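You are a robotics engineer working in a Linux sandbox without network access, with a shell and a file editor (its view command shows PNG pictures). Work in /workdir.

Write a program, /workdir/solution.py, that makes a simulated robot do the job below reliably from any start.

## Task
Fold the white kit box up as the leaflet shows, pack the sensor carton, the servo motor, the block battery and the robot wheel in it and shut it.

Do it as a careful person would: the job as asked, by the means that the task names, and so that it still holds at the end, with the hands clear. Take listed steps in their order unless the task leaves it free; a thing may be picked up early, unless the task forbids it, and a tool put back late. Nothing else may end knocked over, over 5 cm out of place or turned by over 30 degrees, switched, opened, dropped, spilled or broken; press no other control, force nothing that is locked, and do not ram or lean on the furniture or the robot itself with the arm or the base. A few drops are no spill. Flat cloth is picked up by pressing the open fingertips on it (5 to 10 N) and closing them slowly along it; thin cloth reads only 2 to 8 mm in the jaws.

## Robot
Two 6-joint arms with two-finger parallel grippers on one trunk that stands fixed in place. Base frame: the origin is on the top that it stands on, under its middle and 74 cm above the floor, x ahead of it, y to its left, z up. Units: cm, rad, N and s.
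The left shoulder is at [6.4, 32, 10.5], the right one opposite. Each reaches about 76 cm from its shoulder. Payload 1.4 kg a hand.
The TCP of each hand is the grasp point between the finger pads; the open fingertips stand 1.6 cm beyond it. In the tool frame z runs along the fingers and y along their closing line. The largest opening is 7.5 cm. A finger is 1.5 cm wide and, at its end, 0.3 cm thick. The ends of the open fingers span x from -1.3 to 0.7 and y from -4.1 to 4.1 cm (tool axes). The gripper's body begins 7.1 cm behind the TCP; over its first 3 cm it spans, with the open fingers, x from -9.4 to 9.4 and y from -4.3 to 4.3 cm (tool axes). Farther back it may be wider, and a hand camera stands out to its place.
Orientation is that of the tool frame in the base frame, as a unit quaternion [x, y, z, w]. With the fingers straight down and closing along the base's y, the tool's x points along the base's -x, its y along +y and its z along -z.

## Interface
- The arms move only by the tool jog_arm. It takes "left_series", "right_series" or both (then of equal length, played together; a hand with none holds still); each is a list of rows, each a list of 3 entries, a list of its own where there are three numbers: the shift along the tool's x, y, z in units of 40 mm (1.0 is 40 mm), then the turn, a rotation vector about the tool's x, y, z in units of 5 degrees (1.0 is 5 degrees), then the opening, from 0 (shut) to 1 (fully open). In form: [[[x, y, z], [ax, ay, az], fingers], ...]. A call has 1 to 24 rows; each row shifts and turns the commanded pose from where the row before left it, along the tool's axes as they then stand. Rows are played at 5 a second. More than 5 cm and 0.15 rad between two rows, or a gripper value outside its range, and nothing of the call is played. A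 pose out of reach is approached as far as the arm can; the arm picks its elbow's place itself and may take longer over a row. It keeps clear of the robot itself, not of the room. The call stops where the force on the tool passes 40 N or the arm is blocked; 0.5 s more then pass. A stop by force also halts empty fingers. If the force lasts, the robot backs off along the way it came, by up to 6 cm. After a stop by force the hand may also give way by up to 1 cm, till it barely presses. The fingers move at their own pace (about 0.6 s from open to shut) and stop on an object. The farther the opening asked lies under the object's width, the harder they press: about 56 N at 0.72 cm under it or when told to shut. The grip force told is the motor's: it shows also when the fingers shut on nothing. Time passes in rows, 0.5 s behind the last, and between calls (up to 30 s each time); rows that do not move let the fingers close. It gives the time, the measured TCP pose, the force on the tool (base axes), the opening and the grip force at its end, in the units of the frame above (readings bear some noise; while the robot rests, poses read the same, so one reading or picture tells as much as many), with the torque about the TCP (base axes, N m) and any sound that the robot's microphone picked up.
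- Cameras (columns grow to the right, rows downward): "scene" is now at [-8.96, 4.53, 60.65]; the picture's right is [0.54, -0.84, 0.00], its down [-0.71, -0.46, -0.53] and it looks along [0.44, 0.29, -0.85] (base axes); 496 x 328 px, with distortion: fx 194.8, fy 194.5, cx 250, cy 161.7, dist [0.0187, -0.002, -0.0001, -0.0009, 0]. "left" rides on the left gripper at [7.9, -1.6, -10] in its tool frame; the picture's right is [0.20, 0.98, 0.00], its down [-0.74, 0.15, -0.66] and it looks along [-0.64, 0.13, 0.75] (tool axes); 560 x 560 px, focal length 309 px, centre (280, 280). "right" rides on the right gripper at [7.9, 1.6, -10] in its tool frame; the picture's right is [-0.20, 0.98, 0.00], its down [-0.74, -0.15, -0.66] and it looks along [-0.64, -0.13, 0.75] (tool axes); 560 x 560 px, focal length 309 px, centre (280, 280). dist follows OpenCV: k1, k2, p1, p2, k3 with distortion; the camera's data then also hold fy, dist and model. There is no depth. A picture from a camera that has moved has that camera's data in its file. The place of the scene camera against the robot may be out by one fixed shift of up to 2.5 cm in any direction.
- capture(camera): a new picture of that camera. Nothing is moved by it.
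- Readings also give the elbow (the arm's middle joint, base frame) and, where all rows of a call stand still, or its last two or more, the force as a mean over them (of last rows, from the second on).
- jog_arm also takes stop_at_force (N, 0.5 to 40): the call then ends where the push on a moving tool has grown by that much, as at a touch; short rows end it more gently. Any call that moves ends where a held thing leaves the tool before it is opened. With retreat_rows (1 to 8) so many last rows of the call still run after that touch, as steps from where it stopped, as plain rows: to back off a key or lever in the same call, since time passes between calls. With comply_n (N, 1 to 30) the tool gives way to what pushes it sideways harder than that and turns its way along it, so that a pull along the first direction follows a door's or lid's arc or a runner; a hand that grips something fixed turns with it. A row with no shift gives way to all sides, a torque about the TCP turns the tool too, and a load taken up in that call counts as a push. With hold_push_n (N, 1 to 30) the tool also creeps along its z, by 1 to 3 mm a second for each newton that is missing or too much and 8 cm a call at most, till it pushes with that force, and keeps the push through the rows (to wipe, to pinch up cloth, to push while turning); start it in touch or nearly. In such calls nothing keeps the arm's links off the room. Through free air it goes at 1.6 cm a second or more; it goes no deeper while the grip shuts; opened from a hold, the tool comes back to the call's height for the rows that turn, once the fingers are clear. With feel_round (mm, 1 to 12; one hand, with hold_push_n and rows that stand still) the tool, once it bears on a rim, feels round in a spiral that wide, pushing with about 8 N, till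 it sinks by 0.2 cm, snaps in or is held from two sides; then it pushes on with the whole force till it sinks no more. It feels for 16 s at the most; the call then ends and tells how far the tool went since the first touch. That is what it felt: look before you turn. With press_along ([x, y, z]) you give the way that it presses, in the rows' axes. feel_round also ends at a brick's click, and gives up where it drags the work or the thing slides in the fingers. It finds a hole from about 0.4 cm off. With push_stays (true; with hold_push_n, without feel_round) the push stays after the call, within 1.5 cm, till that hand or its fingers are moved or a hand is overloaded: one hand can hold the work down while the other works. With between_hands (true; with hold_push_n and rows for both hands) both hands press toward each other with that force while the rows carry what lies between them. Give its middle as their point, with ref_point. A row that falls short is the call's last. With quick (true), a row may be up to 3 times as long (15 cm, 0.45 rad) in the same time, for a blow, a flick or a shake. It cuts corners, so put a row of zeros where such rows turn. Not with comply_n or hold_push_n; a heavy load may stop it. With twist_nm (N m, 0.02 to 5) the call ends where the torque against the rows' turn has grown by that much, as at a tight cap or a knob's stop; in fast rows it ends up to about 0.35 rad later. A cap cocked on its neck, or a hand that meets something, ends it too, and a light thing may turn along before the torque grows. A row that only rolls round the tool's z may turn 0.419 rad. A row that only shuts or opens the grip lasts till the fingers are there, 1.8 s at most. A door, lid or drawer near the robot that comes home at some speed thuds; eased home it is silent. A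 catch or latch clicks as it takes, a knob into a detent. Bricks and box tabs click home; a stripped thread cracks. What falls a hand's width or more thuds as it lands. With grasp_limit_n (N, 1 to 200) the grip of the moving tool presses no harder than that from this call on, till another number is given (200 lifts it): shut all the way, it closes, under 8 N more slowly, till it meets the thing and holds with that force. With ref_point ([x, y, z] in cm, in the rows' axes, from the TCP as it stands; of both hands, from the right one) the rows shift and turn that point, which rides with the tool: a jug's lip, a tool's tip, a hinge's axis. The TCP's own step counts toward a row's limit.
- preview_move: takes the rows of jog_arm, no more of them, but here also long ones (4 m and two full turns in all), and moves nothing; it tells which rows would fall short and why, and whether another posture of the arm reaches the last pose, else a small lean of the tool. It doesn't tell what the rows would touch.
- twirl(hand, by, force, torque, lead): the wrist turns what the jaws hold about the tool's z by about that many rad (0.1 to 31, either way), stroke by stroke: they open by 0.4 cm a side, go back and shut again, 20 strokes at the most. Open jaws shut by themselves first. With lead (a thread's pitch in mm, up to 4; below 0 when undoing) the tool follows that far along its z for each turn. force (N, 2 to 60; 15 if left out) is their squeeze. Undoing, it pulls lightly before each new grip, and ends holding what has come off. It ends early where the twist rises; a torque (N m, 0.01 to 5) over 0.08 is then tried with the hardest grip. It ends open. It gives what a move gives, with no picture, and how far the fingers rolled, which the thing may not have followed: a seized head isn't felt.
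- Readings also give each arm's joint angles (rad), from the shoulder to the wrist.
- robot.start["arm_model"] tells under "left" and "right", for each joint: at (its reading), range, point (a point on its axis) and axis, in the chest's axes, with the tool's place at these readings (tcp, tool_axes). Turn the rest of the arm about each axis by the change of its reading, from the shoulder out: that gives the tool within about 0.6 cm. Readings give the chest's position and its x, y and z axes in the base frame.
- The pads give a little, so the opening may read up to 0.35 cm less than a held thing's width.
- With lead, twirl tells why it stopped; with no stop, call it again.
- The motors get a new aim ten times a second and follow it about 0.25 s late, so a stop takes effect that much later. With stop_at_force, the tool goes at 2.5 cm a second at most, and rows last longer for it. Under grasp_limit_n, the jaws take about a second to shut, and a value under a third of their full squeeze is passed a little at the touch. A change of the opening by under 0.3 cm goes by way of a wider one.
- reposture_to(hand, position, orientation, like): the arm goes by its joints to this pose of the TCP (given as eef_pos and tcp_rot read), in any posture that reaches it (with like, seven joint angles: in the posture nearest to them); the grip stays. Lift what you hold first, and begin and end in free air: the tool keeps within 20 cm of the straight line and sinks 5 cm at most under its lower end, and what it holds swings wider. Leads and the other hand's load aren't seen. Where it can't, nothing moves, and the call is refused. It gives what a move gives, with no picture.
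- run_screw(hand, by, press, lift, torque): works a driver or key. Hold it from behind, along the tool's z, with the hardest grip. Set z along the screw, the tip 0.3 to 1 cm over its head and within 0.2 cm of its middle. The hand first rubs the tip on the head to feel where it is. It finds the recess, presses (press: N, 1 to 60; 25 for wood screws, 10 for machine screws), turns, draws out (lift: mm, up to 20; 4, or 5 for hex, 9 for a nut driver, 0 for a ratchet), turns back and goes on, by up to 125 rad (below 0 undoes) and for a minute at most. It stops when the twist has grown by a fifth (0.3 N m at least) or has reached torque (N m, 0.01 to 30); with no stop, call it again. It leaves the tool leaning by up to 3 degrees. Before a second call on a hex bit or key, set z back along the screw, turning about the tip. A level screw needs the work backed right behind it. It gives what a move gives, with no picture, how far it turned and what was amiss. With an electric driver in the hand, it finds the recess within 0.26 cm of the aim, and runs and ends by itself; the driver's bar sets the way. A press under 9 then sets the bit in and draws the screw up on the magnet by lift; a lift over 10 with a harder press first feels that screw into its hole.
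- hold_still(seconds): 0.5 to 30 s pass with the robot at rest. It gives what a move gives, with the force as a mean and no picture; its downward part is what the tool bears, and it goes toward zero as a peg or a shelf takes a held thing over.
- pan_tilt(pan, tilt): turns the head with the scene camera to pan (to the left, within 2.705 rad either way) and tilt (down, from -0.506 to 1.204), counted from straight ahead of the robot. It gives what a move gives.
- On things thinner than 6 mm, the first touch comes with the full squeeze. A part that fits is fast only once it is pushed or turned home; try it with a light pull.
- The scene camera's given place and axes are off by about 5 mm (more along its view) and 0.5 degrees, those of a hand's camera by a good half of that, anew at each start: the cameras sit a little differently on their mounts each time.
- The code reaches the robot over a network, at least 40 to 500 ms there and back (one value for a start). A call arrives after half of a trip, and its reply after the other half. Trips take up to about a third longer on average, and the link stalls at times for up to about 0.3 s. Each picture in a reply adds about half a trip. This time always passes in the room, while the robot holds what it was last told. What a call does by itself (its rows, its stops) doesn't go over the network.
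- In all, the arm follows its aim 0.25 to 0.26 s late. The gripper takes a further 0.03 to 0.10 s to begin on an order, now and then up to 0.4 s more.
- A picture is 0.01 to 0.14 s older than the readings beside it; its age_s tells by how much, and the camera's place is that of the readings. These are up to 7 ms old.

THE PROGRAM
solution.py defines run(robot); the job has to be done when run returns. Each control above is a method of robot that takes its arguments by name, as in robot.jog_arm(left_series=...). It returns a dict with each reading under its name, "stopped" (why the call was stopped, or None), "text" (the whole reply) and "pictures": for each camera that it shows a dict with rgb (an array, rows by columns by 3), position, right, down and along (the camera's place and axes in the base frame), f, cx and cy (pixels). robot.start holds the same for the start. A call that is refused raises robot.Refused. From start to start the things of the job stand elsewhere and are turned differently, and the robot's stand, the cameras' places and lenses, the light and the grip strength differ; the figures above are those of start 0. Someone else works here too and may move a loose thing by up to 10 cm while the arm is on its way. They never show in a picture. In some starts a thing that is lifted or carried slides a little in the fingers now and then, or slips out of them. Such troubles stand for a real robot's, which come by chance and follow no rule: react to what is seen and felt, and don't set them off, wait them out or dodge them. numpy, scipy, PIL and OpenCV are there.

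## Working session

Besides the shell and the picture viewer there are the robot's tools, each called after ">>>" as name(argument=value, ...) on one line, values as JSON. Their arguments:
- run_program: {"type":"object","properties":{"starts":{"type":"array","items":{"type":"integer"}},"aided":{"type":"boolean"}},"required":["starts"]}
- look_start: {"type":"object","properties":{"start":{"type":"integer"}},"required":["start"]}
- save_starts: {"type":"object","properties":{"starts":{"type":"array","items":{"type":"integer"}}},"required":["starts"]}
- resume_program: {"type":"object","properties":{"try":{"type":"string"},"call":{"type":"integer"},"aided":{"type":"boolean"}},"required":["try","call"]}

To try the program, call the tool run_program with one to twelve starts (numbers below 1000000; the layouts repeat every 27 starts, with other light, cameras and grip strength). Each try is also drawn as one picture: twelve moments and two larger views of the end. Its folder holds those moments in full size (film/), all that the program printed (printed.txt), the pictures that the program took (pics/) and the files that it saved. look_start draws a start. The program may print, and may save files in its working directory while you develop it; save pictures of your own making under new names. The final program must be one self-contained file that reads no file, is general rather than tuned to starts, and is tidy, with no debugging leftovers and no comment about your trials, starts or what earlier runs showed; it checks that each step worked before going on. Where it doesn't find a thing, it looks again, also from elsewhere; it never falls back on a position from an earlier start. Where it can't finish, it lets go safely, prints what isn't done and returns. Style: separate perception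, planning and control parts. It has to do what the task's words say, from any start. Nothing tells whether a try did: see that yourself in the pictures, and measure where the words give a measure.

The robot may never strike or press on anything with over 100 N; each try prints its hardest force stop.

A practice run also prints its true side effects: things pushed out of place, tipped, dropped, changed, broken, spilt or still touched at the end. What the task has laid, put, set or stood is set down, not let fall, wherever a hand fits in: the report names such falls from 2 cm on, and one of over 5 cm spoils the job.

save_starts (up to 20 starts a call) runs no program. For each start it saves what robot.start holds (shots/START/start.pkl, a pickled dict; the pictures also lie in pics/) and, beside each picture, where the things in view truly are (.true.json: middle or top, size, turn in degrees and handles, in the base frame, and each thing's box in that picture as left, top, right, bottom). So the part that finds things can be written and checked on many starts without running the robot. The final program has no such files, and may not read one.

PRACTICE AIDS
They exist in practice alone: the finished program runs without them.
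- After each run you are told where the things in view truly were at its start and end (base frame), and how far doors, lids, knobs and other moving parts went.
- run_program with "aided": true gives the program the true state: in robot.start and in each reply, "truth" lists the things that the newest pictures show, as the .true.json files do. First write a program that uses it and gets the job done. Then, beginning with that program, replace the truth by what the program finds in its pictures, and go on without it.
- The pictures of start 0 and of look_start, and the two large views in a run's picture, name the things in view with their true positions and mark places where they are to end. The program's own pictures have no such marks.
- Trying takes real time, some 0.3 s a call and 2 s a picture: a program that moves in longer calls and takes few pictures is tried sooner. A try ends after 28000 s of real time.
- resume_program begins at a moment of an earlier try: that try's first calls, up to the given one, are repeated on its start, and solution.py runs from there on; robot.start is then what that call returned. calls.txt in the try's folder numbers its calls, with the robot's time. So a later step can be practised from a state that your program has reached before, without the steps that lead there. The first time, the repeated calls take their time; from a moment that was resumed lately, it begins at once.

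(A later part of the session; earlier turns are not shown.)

```bash
cd /workdir; cp -r src /tmp/src_ctx9b; cat > /tmp/e.py <<'E'
import sys; sys.path.insert(0,'/workdir/tools')
from ed import *
S='src/c_shapes.py'; J='src/e_job.py'; C='src/d_control.py'; P='src/c_zplanner.py'
sub(S,"""((5.6, 7.5, 1, 4.4, -4, -1.5), (4.8, 7.0, 1, 4.2, -3.5, -4), (4.2, 6.3, 1, 3.6, -3, -5.5), (3.8, 5.3, 1, 3.5, -2, -7),
                     (3.7, 4.2, 0.9, 3.8, -1.5, -8)""","""((5.6, 7.5, 1, 5.6, -4, -1.5), (4.8, 7.0, 1, 5.6, -3.5, -4), (4.2, 6.3, 1, 5.3, -2.5, -5.5), (3.8, 5.3, 1, 4.7, -2, -7),
                     (3.7, 4.2, 0.9, 4.0, -1.5, -8)""")
sub(S,"np.interp(wall, (20, 60), (0, 4.4))","np.interp(wall, (20, 70), (0, 5.6))")
sub(S,"""        self.states, self.near = [self.raised(wall) for wall in np.linspace(angles['front wall'], 90, 5)], np.array([-4, 0, 0])
""","""        self.states, self.near = [self.raised(wall) for wall in np.linspace(angles['front wall'], 90, 5)], np.array([-4, 0, 0])
        self.still = {**angles, **dict.fromkeys(FRONT_PARTS, 0)}

    def sequel(self, hand, option):
        return FrontLatch(self.angles, hand, *option[:2], option[3])
""")
sub(S,"""    slack, dwell = 0.0, 0
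""","""    slack, dwell, sequel = 0.0, 0, None
""")
sub(S,"""        self.still, self.near, self.hands = {}, HALF_LENGTH * X, (hand,)""","""        self.still, self.near, self.hands, self.key = {}, HALF_LENGTH * X, (hand,), (hand, blades, v)""")
sub(S,"""return [[ready.shifted(6 * Z), ready.shifted(0.6 * Z)], through([ready.shifted(0.6 * Z), ready, pinned]) + braced, gripping[:1], gripping[1:],
                gripping[-1:] + [stop""","""return [[ready.shifted(6 * Z), ready.shifted(0.6 * Z)], through([ready.shifted(0.6 * Z), ready, pinned]) + braced, gripping[:1], gripping[1:],
                [stop""")
sub(S,"EFFORTS = (25, 18), (27, 20), (26, 14), (28, 24)","EFFORTS = (25, 20), (27, 22), (26, 17), (28, 25)")
sub(J,"""        self.follow(hand, firm)
        self.note('touch', hand)
        self.follow(hand, lift, squeeze)
""","""        self.follow(hand, firm)
        self.follow(hand, firm[-1:], squeeze)
        self.note('touch', hand)
        self.follow(hand, lift)
""")
sub(J,"""            pinch = self.latch_front(hand, pinch, FrontLatch(self.angles, hand, blades, v, across))""","""            pinch = self.latch_front(hand, pinch, task.sequel(hand, option))""")
sub(J,"(blades, v, _, across), clicks = self.choice[2], self.arms.clicks","option, clicks = self.choice[2], self.arms.clicks")
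sub(J,"if max(tries.values()) > 6 + 2 * len(kinds):","if max(tries.values()) > 6 * len(kinds) + 2:")
sub(P,"""        ways = self.ways(task)
        if task.hold_on:""","""        ways = self.ways(task)
        if task.sequel:
            sequels = [task.sequel(*way[1:3]) for way in ways]
            worths = {key: self.choose(sequel)[0] for key, sequel in {sequel.key: sequel for sequel in sequels}.items()}
            ways = sorted(((way[0] + min(worths[sequel.key] - 2, 0) / 2, *way[1:]) for way, sequel in zip(ways, sequels)
                           if np.isfinite(worths[sequel.key])), key=lambda way: -way[0])
        if task.hold_on:""")
cut(C,"        for i in range(0, max(map(len, fine.values())), 24):","    def wait(",'''        for i in range(0, max(map(len, fine.values())), 24):
            part = {hand: path[i:i + 24] for hand, path in fine.items()}
            options = {hand + '_series': self.rows_for(hand, path) for hand, path in part.items()}
            if grip_limit is not None:
                options['grasp_limit_n'] = grip_limit
            self.reading = self.robot.jog_arm(**options)
            self.clicks += str(self.reading.get('heard')).count('click')
            for hand, path in part.items():
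                self.aim[hand], self.opening[hand] = path[-1]
            stopped, held = self.reading['stopped'], {hand: [(self.aim[hand], self.opening[hand])] for hand in HANDS}
            short = [hand for hand in part if any(key.startswith(hand) and 'out of reach' in key for key in self.reading)]
            for hand in HANDS if stopped else short:
                self.aim[hand] = self.joints(hand)
            slipped = re.search(r'row (\\d+).*left the tool', stopped or '')
            if slipped and not self.carrying:
                return self.play({**held, **{hand: path[i + int(slipped[1]) - 1:] for hand, path in fine.items()}})
            if stopped or short:
                self.goal.update({hand: self.aim[hand] for hand in (HANDS if stopped else short)})
                raise Blocked(stopped or f'the {short[0]} hand does not reach there')

''')
sub(C,"        self.aim = {hand: self.joints(hand) for hand in HANDS}\n","        self.aim, self.carrying = {hand: self.joints(hand) for hand in HANDS}, {}\n")
sub(J,"self.holding, self.carrying, self.parts, self.lifts = {}, {}, {}, collections.Counter()","self.holding, self.parts, self.lifts = {}, {}, collections.Counter()")
s=open(J).read().replace('self.carrying','self.arms.carrying'); open(J,'w').write(s)
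sub('src/a_geometry.py',"import itertools\n","import itertools\nimport re\n")
E
python3 /tmp/e.py; cat > /tmp/a.py <<'E'
import sys,time; sys.path.insert(0,'/workdir/tools')
from lib import *
E=Estimate(); room=Room(E); room.walls=np.array([[0,-1,45.]]); room.table_edges=np.array([[-1,0,47.]]); P=Planner(E,room)
base={k:0 for k in HINGES}; base.update({k:87 for k in WALLS+FRONT_EARS+BACK_EARS})
for fw in ((0,5,15),(38,16,66),(70,37,14),(52,34,70)):
    A={**base,**dict(zip(FRONT_PARTS,fw))}; E.angles.update(A); task=FrontRoll(A,'front wall'); print(fw); t=time.time(); n=0
    for xy in ((22,-10),(22,0),(26,-6),(26,6),(30,0),(34,0)):
        row=''
        for h in range(-180,180,20):
            E.x[36:]=[*xy,np.radians(h)]; w,c=P.choose(task); n+=1; row+=' %4.1f%s'%(w,c[0][0]) if c else '   .  '
        print(xy,row)
        if fw[0] and xy[1]<0 and xy[0]>24: break
    print((time.time()-t)/n)
print('        '+''.join('%5d '%h for h in range(-180,180,20)))
E
python3 /tmp/a.py
```

```text
(0, 5, 15)
(22, -10)    .     .     .     .     .     .     .     .    0.9r  1.2l  1.4l  0.8l  1.5l  1.6l  2.0l  1.7l   .     .  
(22, 0)    .     .     .    1.2r  1.0r  1.7r  1.9r  1.5r  1.5r  1.3l  1.5l  1.5l  1.9l  1.7l  0.9l  1.2l   .     .  
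(26, -6)    .     .     .    0.4r   .     .     .     .    1.0r   .    1.6l  1.4l  2.2l  2.1l  1.7l  2.0l  1.4l   .  
(26, 6)    .     .    1.4r  2.0r  2.1r  2.1r  2.2r  1.4r  1.6r   .    1.0l   .     .     .     .    0.4l   .     .  
(30, 0)    .    1.2r  1.8r  1.7r  1.5r  1.4r   .     .    1.2r   .    1.2l   .     .    1.4l  1.5l  1.9l  1.8l  1.0l
(34, 0)   1.1l  1.1r  1.6r  1.8r  1.4r   .     .     .     .     .     .     .     .     .    1.4l  1.8l  1.6l  0.7l
0.5617746666625694
(38, 16, 66)
(22, -10)    .     .     .     .     .     .     .     .    0.9r  1.4r  1.4l  1.0l  1.5l  1.6l  2.2l  1.8l  1.0l   .  
(22, 0)    .    0.1r  1.7r  1.6r  1.8r  1.5r  1.5r  2.1r  1.5r  1.5l  1.5l  2.1l  1.5l  1.5l  0.9l  1.8l  1.2l   .  
(26, -6)   0.5r  1.1r  1.8r  1.4r   .     .     .     .    0.9r  1.3l  1.5l  1.3l  2.2l  1.7l  2.1l  2.3l  1.6l  1.3l
0.6515959545418069
(70, 37, 14)
(22, -10)    .     .     .     .     .     .     .     .    1.0r  1.4l  1.4l  1.0l  1.5l  1.6l  1.9l  1.9l  0.0l   .  
(22, 0)    .     .    1.7r  1.6r  1.6r  1.5r  1.5r  1.9r  1.5r  1.5l  1.5l  1.9l  1.5l  1.5l  0.9l  1.9l  1.5l   .  
(26, -6)   1.0r  1.3r  1.9r  1.4r   .     .     .     .    0.9r  1.3l  1.5l  1.3l  2.2l  1.7l  1.9l  2.3l  1.9l  1.4l
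0.7075141800774468
(52, 34, 70)
(22, -10)    .     .    0.2r   .     .     .     .     .    0.9r  1.5l  1.4l  1.0l  1.5l  1.6l  2.2l  2.1l  1.3l  1.0l
(22, 0)    .    1.0r  1.7r  1.6r  1.7r  1.5r  1.5r  2.1r  1.6r  1.5l  1.6l  2.1l  1.5l  1.5l  1.8l  1.9l  1.7l -0.1l
(26, -6)   1.3l  1.4r  1.9r  1.4r   .     .     .     .    1.2r  1.5l  1.6l  1.5l  2.2l  1.7l  2.1l  2.3l  1.8l  1.4l
0.8807113258926956
         -180  -160  -140  -120  -100   -80   -60   -40   -20     0    20    40    60    80   100   120   140   160 
```

```bash
cd /workdir; cat > /tmp/e.py <<'E'
import sys; sys.path.insert(0,'/workdir/tools')
from ed import *
cut('exp/f1.py',"    try:\n",None,'''    import traceback
    def guard(f,*a):
        try: f(*a); return True
        except Exception as e:
            print('STOP',repr(e)[:150],[(f.name,f.lineno) for f in traceback.extract_tb(e.__traceback__)][-4:]); return False
    bad=0
    for i in range(len(S)):
        if not guard(d.fold_stage,S[i:]):
            bad+=1; guard(d.withdraw)
            if i<3 or bad>1: return
        d.mark('stage%d'%i); scan((0,))
    for n in [] if d.sim else list(d.parts):
        for _ in range(4):
            if n in d.parts: print('== pack',n); guard(d.attempt,d.pack,n)
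    d.mark('packed'); scan((0,))
    if (not d.sim or 6 in ARG) and not bad: guard(d.fold_stage,[(('lid',),(LidShut,))]); d.mark('shut')
    for h in HANDS: guard(d.park,h)
    d.arms.wait(20); scan((0,)); d.note('end'); guard(d.survey,'left')
''')
sub('exp/f1.py',"def main(d):","if 'ARG' in globals() and 4 in ARG: SIM['angles']={'right side':88,'left side':88,'right front ear':90,'left front ear':90,'right back ear':88,'left back ear':88,'wall top':5,'inner wall':15}; SIM['catch']=False\ndef main(d):")
E
python3 /tmp/e.py; grep -n "ARG" mim/go.py | head; timeout 500 python3 mim/go.py exp/f1.py "arg=[4]" 2>&1 | tail -25 | cut -c1-190
```

```text
8:    kw=eval('dict(%s)'%kw); ARG=kw.pop('arg',None); sim=Sim(**{**globals().get('SIM',{}),**kw}); d=Dev(Rec(sim),sim); print('---',kw,ARG)
--- {} [4]
end     t3 FW=90 WT=90 IW=90 FL=100 S+=91 fe+=90 be+=88 W+=100 S-=91 fe-=90 be-=88 W-=100
```

```bash
cd /workdir; sed -i "/^if 'ARG' in globals/d" exp/f1.py; timeout 500 python3 mim/go.py exp/f1.py "arg=[4],catch=False,box=(26,-6,168),angles={'right side':88,'left side':88,'right front ear':90,'left front ear':90,'right back ear':88,'left back ear':88,'wall top':5,'inner wall':15}" 2>&1 | tail -35 | cut -c1-190
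```

```text
ready   t30 [1.7 l -1 0 28 0] hold [-4.  0.] lean 30 
bent    t36 [7.6 0.8 1.4] F[-2. -0. -1.] w2.22 FW=69 IW=44
shut    t38 [6.6 0.8 1.9] F[ 0. -1.  1.] w0.29 FW=90 WT=-3 IW=8 fe-=93
left    t42 [ 6.5  6.  13.2] F[-0. -1. -2.] w-0.12 FW=45 WT=6 IW=47
== FrontRoll front wall t42 
ready   t47 [1.7 l -1 0 28 0] hold [-4.  0.] lean 30 
bent    t52 [6.8 0.5 2.4] F[-1. -0. -5.] w4.48 FW=63 WT=13 IW=108
shut    t53 [6.7 0.5 2.4] F[-0. -0. -2.] w4.48 FW=65
left    t58 [ 6.4 10.2 16.1] F[-0. -1.  0.] w-0.12 FW=45 WT=6 IW=48
== FrontRoll front wall t58 
ready   t63 [1.7 l -1 0 28 0] hold [-4.  0.] lean 30 
bent    t68 [6.8 0.5 2.4] F[-1. -0. -5.] w4.48 FW=63 WT=13 IW=108
shut    t70 [6.7 0.5 2.4] F[-0. -0. -2.] w4.48 FW=65
left    t74 [10.1  5.2 14.2] F[ 0. -1.  1.] w-0.12 FW=45 WT=6 IW=49
== FrontRoll front wall t74 
ready   t78 [1.7 l -1 0 28 0] hold [-4.  0.] lean 30 
bent    t83 [6.8 0.5 2.4] F[-1. -0. -5.] w4.48 FW=63 WT=13 IW=108
shut    t84 [6.7 0.5 2.4] F[-0. -0. -2.] w4.48 FW=65
left    t89 [ 9.3  7.1 14.1] F[ 0. -1. -0.] w-0.12 FW=45 WT=6 IW=49
== FrontRoll front wall t89 
ready   t93 [1.7 l -1 0 28 0] hold [-4.  0.] lean 30 
bent    t98 [6.8 0.5 2.4] F[-1. -0. -5.] w4.48 FW=63 WT=13 IW=108
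shut    t100 [6.7 0.5 2.4] F[-0. -0. -2.] w4.48 FW=65
left    t103 [12.6  5.1 11. ] F[-0. -1. -0.] w-0.12 FW=45 WT=6 IW=49
== FrontRoll front wall t103 
ready   t107 [1.7 l -1 0 28 0] hold [-4.  0.] lean 30 
bent    t112 [6.8 0.5 2.4] F[-1. -0. -6.] w4.48 FW=63 WT=13 IW=108
shut    t114 [6.7 0.5 2.4] F[-0. -0. -2.] w4.48 FW=65
left    t117 [11.   5.1 12.2] F[ 0. -1. -0.] w-0.12 FW=45 WT=6 IW=50
== FrontRoll front wall t117 
ready   t121 [1.7 l -1 0 28 0] hold [-4.  0.] lean 30 
bent    t126 [6.8 0.5 2.4] F[-1. -0. -5.] w4.48 FW=63 WT=13 IW=108
shut    t128 [6.7 0.5 2.4] F[-0. -0. -2.] w4.48 FW=65
left    t132 [ 3.5  6.7 19.4] F[-0.  1. -0.] w-0.12 FW=45 WT=6 IW=50
STOP Failed('the front wall does not stay folded') [('guard', 2119), ('fold_stage', 1921)]
```

```bash
cd /workdir; cat mim/go.py; cat > exp/r1.py <<'E'
SIM=dict(catch=False,box=(26,-6,168),angles={'right side':88,'left side':88,'right front ear':90,'left front ear':90,'right back ear':88,'left back ear':88,'wall top':5,'inner wall':15})
def main(d):
    for h in HANDS: d.park(h)
    d.STEP=3; d.CONTACTS=0.5
    if ARG: FrontRoll.OVER_AND_DOWN=ARG
    d.perform(FrontRoll(d.angles,'front wall'))
E
timeout 500 python3 mim/go.py exp/r1.py "" 2>&1 | head -24 | cut -c1-190
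```

```text
# usage: go.py exp/file.py [python kwargs for Sim]
import os; os.environ["OMP_NUM_THREADS"]=os.environ["OPENBLAS_NUM_THREADS"]="1"
import sys,glob,traceback; sys.path[:0]=['/workdir/mim','/workdir/tools']
from sim import Sim; from mont import mont
src=''.join(open(f).read() for f in sorted(glob.glob('/workdir/src/[a-e]_*.py'))+['/workdir/dev/harness.py']+sys.argv[1].split(','))
open('/tmp/mimsrc.py','w').write(src); exec(compile(src,'/tmp/mimsrc.py','exec'))
for kw in sys.argv[2:] or ['']:
    kw=eval('dict(%s)'%kw); ARG=kw.pop('arg',None); sim=Sim(**{**globals().get('SIM',{}),**kw}); d=Dev(Rec(sim),sim); print('---',kw,ARG)
    try: main(d)
    except Exception: traceback.print_exc(limit=-2)
if d.ims: mont(d.ims,'/workdir/view/a.png',4,labels=['']*99)
--- {} None
ready   t14 [2.0 l -1 0 28 0] hold [-4.  0.] lean 30 WT=5 IW=15 S+=88 fe+=90 be+=88 S-=88 fe-=90 be-=88 | 
step    t15 [15.5  1.   1.7] F[-2.  1.  1.] w-0.12 FW=3 WT=8 IW=23 | inner wall/l f-1 0 2
step    t16 [13.6  1.   4.3] F[-2.  0.  2.] w-0.12 FW=13 WT=14 IW=38 | inner wall/l f-1 0 3
step    t17 [13.   1.   5.2] F[-3.  0.  2.] w1.61 FW=24 WT=15 IW=42 | inner wall/l f-1 0 4
step    t18 [12.3  1.   5.9] F[-4.  0. -0.] w3.27 FW=37 IW=44 | inner wall/l f-1 0 4
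step    t20 [11.3  1.   6.3] F[-5.  0. -3.] w4.93 FW=51 | inner wall/l f-1 0 5
step    t21 [9.4 1.  6.4] F[-4. -0. -4.] w5.59 FW=66 | inner wall/l f-1 0 4
step    t22 [8.2 1.  6.3] F[-4. -1. -3.] w5.59 FW=75 | inner wall/l f-1 0 4
step    t23 [7.1 0.9 5.7] F[-4. -1. -6.] w5.60 FW=81 IW=56 | inner wall/l f-1 0 5
step    t24 [7.2 0.6 2.8] F[-2. -0. -3.] w5.01 FW=46 WT=5 IW=40 | wall top/l f1 0 2
step    t26 [7.3 0.8 1. ] F[-1.  0. -2.] w4.01  | l front ear/l f-1 0 1, wall top/l f1 1 2
step    t27 [7.4 0.6 0.8] F[-1. -0.  0.] w2.71 FW=64 S-=89 fe-=88 | wall top/l f1 1 2
step    t28 [7.5 0.5 1. ] F[-2. -0.  1.] w2.23 FW=70 | l front ear/front wall 1, l front ear/l f-1 0 1, l front ear/l f-1 1 1, wall top/l f1 1 4
bent    t28 [7.5 0.5 1. ] F[-2. -0.  1.] w2.23  | l front ear/front wall 1, l front ear/l f-1 0 1, l front ear/l f-1 1 1, wall top/l f1 1 4
shut    t29 [6.6 0.4 1.4] F[ 0. -1.  3.] w0.55 FW=90 WT=-2 IW=11 S-=87 fe-=90 | l front ear/front wall 41, l front ear/wall top 8, l front ear/l f-1 0 24, l front ear/l f-1 1 27, front wall/
left    t33 [14.3  7.9 15.7] F[ 0. -0. -2.] w-0.12 FW=44 WT=6 IW=47 | 
```

```bash
cd /workdir; grep -n "def __init__" -A6 mim/sim.py | cut -c1-220 | head -30
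```

```text
27:    def __init__(s,box=(24,-14,90),items=None,seed=0,mu_f=.5,mu_t=.4,mu_c=.4,kc=.0134,keep=.52,Lmin=6,fric=1.,err=0.,catch=False,angles=None,obst=''):
28-        s.rng=rng=np.random.default_rng(seed); s.keep=keep; s.catch=catch; meshes=[]; act=[]; eq=[]
29-        def mesh(n,V): meshes.append(f'<mesh name="{n}" vertex="{S_(np.array(V)/100)}"/>'); return n
30-        def panel(n,org):
31-            par,piv,ax,poly,L=PAN[n]; o=np.array([*(piv or (0,0)),0.])
32-            g=f'<geom name="{n}" class="card" type="mesh" mesh="{mesh(n,[(u-o[0],v-o[1],z) for u,v in poly for z in (-.15,.15)])}"/>'
33-            if n=='inner wall':
```

```bash
cd /workdir; cat > exp/r1.py <<'E'
SIM=dict(catch=False,box=(26,-6,168),angles={'right side':88,'left side':88,'right front ear':90,'left front ear':90,'right back ear':88,'left back ear':88,'wall top':5,'inner wall':15})
def main(d):
    for h in HANDS: d.park(h)
    if ARG: FrontRoll.OVER_AND_DOWN=[(*r[:3],o,f,r[5]) for r,o,f in zip(FrontRoll.OVER_AND_DOWN,ARG[0]+[3.2,2.2],ARG[1]+[-.5,0])]
    t=FrontRoll(d.angles,'front wall'); n=d.note; d.note=lambda *a:0; hand,(arc,shut)=d.begin(t); d.follow(hand,arc); d.follow(hand,shut*2,200); n(str(d.choice),hand)
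E
sed -i 's/np.interp(wall, (20, 70), (0, 5.6))/np.interp(wall, (20, 65), (0, self.OVER_AND_DOWN[0][3]))/' src/c_shapes.py
for A in "[[4.4,4.2,3.6,3.5,3.8],[-4,-3.5,-3,-2,-1.5]]" "[[4.8,4.5,4.0,3.7,3.8],[-4,-3.5,-2.5,-2,-1.5]]"; do echo $A; L=(); for k in .010 .0134 .017; do for b in "26,-6,168" "30.2,-3.8,210" "26,-6,100"; do L+=("arg=$A,kc=$k,box=($b)"); done; done; python3 mim/go.py exp/r1.py "${L[@]}" 2>&1 | grep -v '^---' | sed -E 's/np.float64//; s/S\+=.*//' | cut -c1-150 > /tmp/o_${A:2:3}.txt & done; wait; cat /tmp/o_4.4.txt; echo; cat /tmp/o_4.8.txt
```

```text
[[4.4,4.2,3.6,3.5,3.8],[-4,-3.5,-3,-2,-1.5]]
[[4.8,4.5,4.0,3.7,3.8],[-4,-3.5,-2.5,-2,-1.5]]
((1.9853947674533168), 'left', (-1, 0, 28, 0)) t23 [6.4 0.6 2.7] F[-0. -1. -3.] w0.84 FW=91 WT=51 IW=128 
((1.984662335981253), 'left', (-1, 0, 28, 0)) t24 [6.6 0.1 2.5] F[-1.  0. -2.] w0.81 FW=91 WT=52 IW=128 
((1.391298012751566), 'left', (-1, 0, 20, 40)) t27 [6.4 0.8 1.3] F[-0. -1.  2.] w0.28 FW=2 WT=6 IW=28 
((1.9853947674533168), 'left', (-1, 0, 28, 0)) t23 [6.4 0.6 2.7] F[-0. -1. -3.] w0.84 FW=91 WT=51 IW=128 
((1.984662335981253), 'left', (-1, 0, 28, 0)) t24 [6.6 0.1 2.5] F[-1.  0. -2.] w0.81 FW=91 WT=52 IW=128 
((1.391298012751566), 'left', (-1, 0, 20, 40)) t27 [6.4 0.8 1.3] F[-0. -1.  2.] w0.28 FW=2 WT=6 IW=28 
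((1.9853947674533168), 'left', (-1, 0, 28, 0)) t23 [6.4 0.6 2.7] F[-0. -1. -3.] w0.84 FW=91 WT=51 IW=128 
((1.984662335981253), 'left', (-1, 0, 28, 0)) t24 [6.6 0.1 2.5] F[-1.  0. -2.] w0.81 FW=91 WT=52 IW=128 
((1.391298012751566), 'left', (-1, 0, 20, 40)) t27 [6.4 0.8 1.3] F[-0. -1.  2.] w0.28 FW=2 WT=6 IW=28 

((1.9853947674533168), 'left', (-1, 0, 28, 0)) t23 [6.4 0.6 2.8] F[-0. -1. -3.] w0.90 FW=91 WT=49 IW=129 
((1.984662335981253), 'left', (-1, 0, 28, 0)) t24 [6.4 0.5 5. ] F[ -2.   1. -14.] w0.71 FW=90 WT=7 IW=140 
((1.391298012751566), 'left', (-1, 0, 20, 40)) t27 [6.4 0.8 1.3] F[-0. -0.  2.] w0.28 FW=3 WT=6 IW=28 
((1.9853947674533168), 'left', (-1, 0, 28, 0)) t23 [6.4 0.6 2.8] F[-0. -1. -3.] w0.90 FW=91 WT=49 IW=129 
((1.984662335981253), 'left', (-1, 0, 28, 0)) t24 [6.4 0.5 5. ] F[ -2.   1. -14.] w0.71 FW=90 WT=7 IW=140 
((1.391298012751566), 'left', (-1, 0, 20, 40)) t27 [6.4 0.8 1.3] F[-0. -0.  2.] w0.28 FW=3 WT=6 IW=28 
((1.9853947674533168), 'left', (-1, 0, 28, 0)) t23 [6.4 0.6 2.8] F[-0. -1. -3.] w0.90 FW=91 WT=49 IW=129 
((1.984662335981253), 'left', (-1, 0, 28, 0)) t24 [6.4 0.5 5. ] F[ -2.   1. -14.] w0.71 FW=90 WT=7 IW=140 
((1.391298012751566), 'left', (-1, 0, 20, 40)) t27 [6.4 0.8 1.3] F[-0. -0.  2.] w0.28 FW=3 WT=6 IW=28 
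```

```bash
cd /workdir; cat > /tmp/e.py <<'E'
import sys; sys.path.insert(0,'/workdir/tools')
from ed import *
S='src/c_shapes.py'
sub(S,"""((5.6, 7.5, 1, 5.6, -4, -1.5), (4.8, 7.0, 1, 5.6, -3.5, -4), (4.2, 6.3, 1, 5.3, -2.5, -5.5), (3.8, 5.3, 1, 4.7, -2, -7),
                     (3.7, 4.2, 0.9, 4.0, -1.5, -8)""","""((5.6, 7.5, 1, 4.4, -4, -1.5), (4.8, 7.0, 1, 4.2, -3.5, -4), (4.2, 6.3, 1, 3.7, -2.7, -5.5), (3.8, 5.3, 1, 3.5, -2, -7),
                     (3.7, 4.2, 0.9, 3.8, -1.5, -8)""")
sub(S,"np.interp(wall, (20, 65), (0, self.OVER_AND_DOWN[0][3]))","np.interp(wall, (20, 60), (0, 4.4))")
sub(S,"abs(v) / 8 + abs(across) / 60 + abs(out - 25) / 30","abs(v) / 8 + (across / 35) ** 2 + abs(out - 26) / 30")
sub(S,"for across in (-40, -30, -15, 0, 15, 30, 40)]\n    # The leading","for across in (-30, -15, 0, 15, 30)]\n    # The leading")
sub(S,"    hold_on, hold_force = ('bottom',), 22\n    options = [(abs(v) / 8 + (across","    hold_on, hold_force, least_worth = ('bottom',), 22, -0.2\n    options = [(abs(v) / 8 + (across")
E
python3 /tmp/e.py; ./mk.sh exp/f1.py
```

```text
(no output)
```

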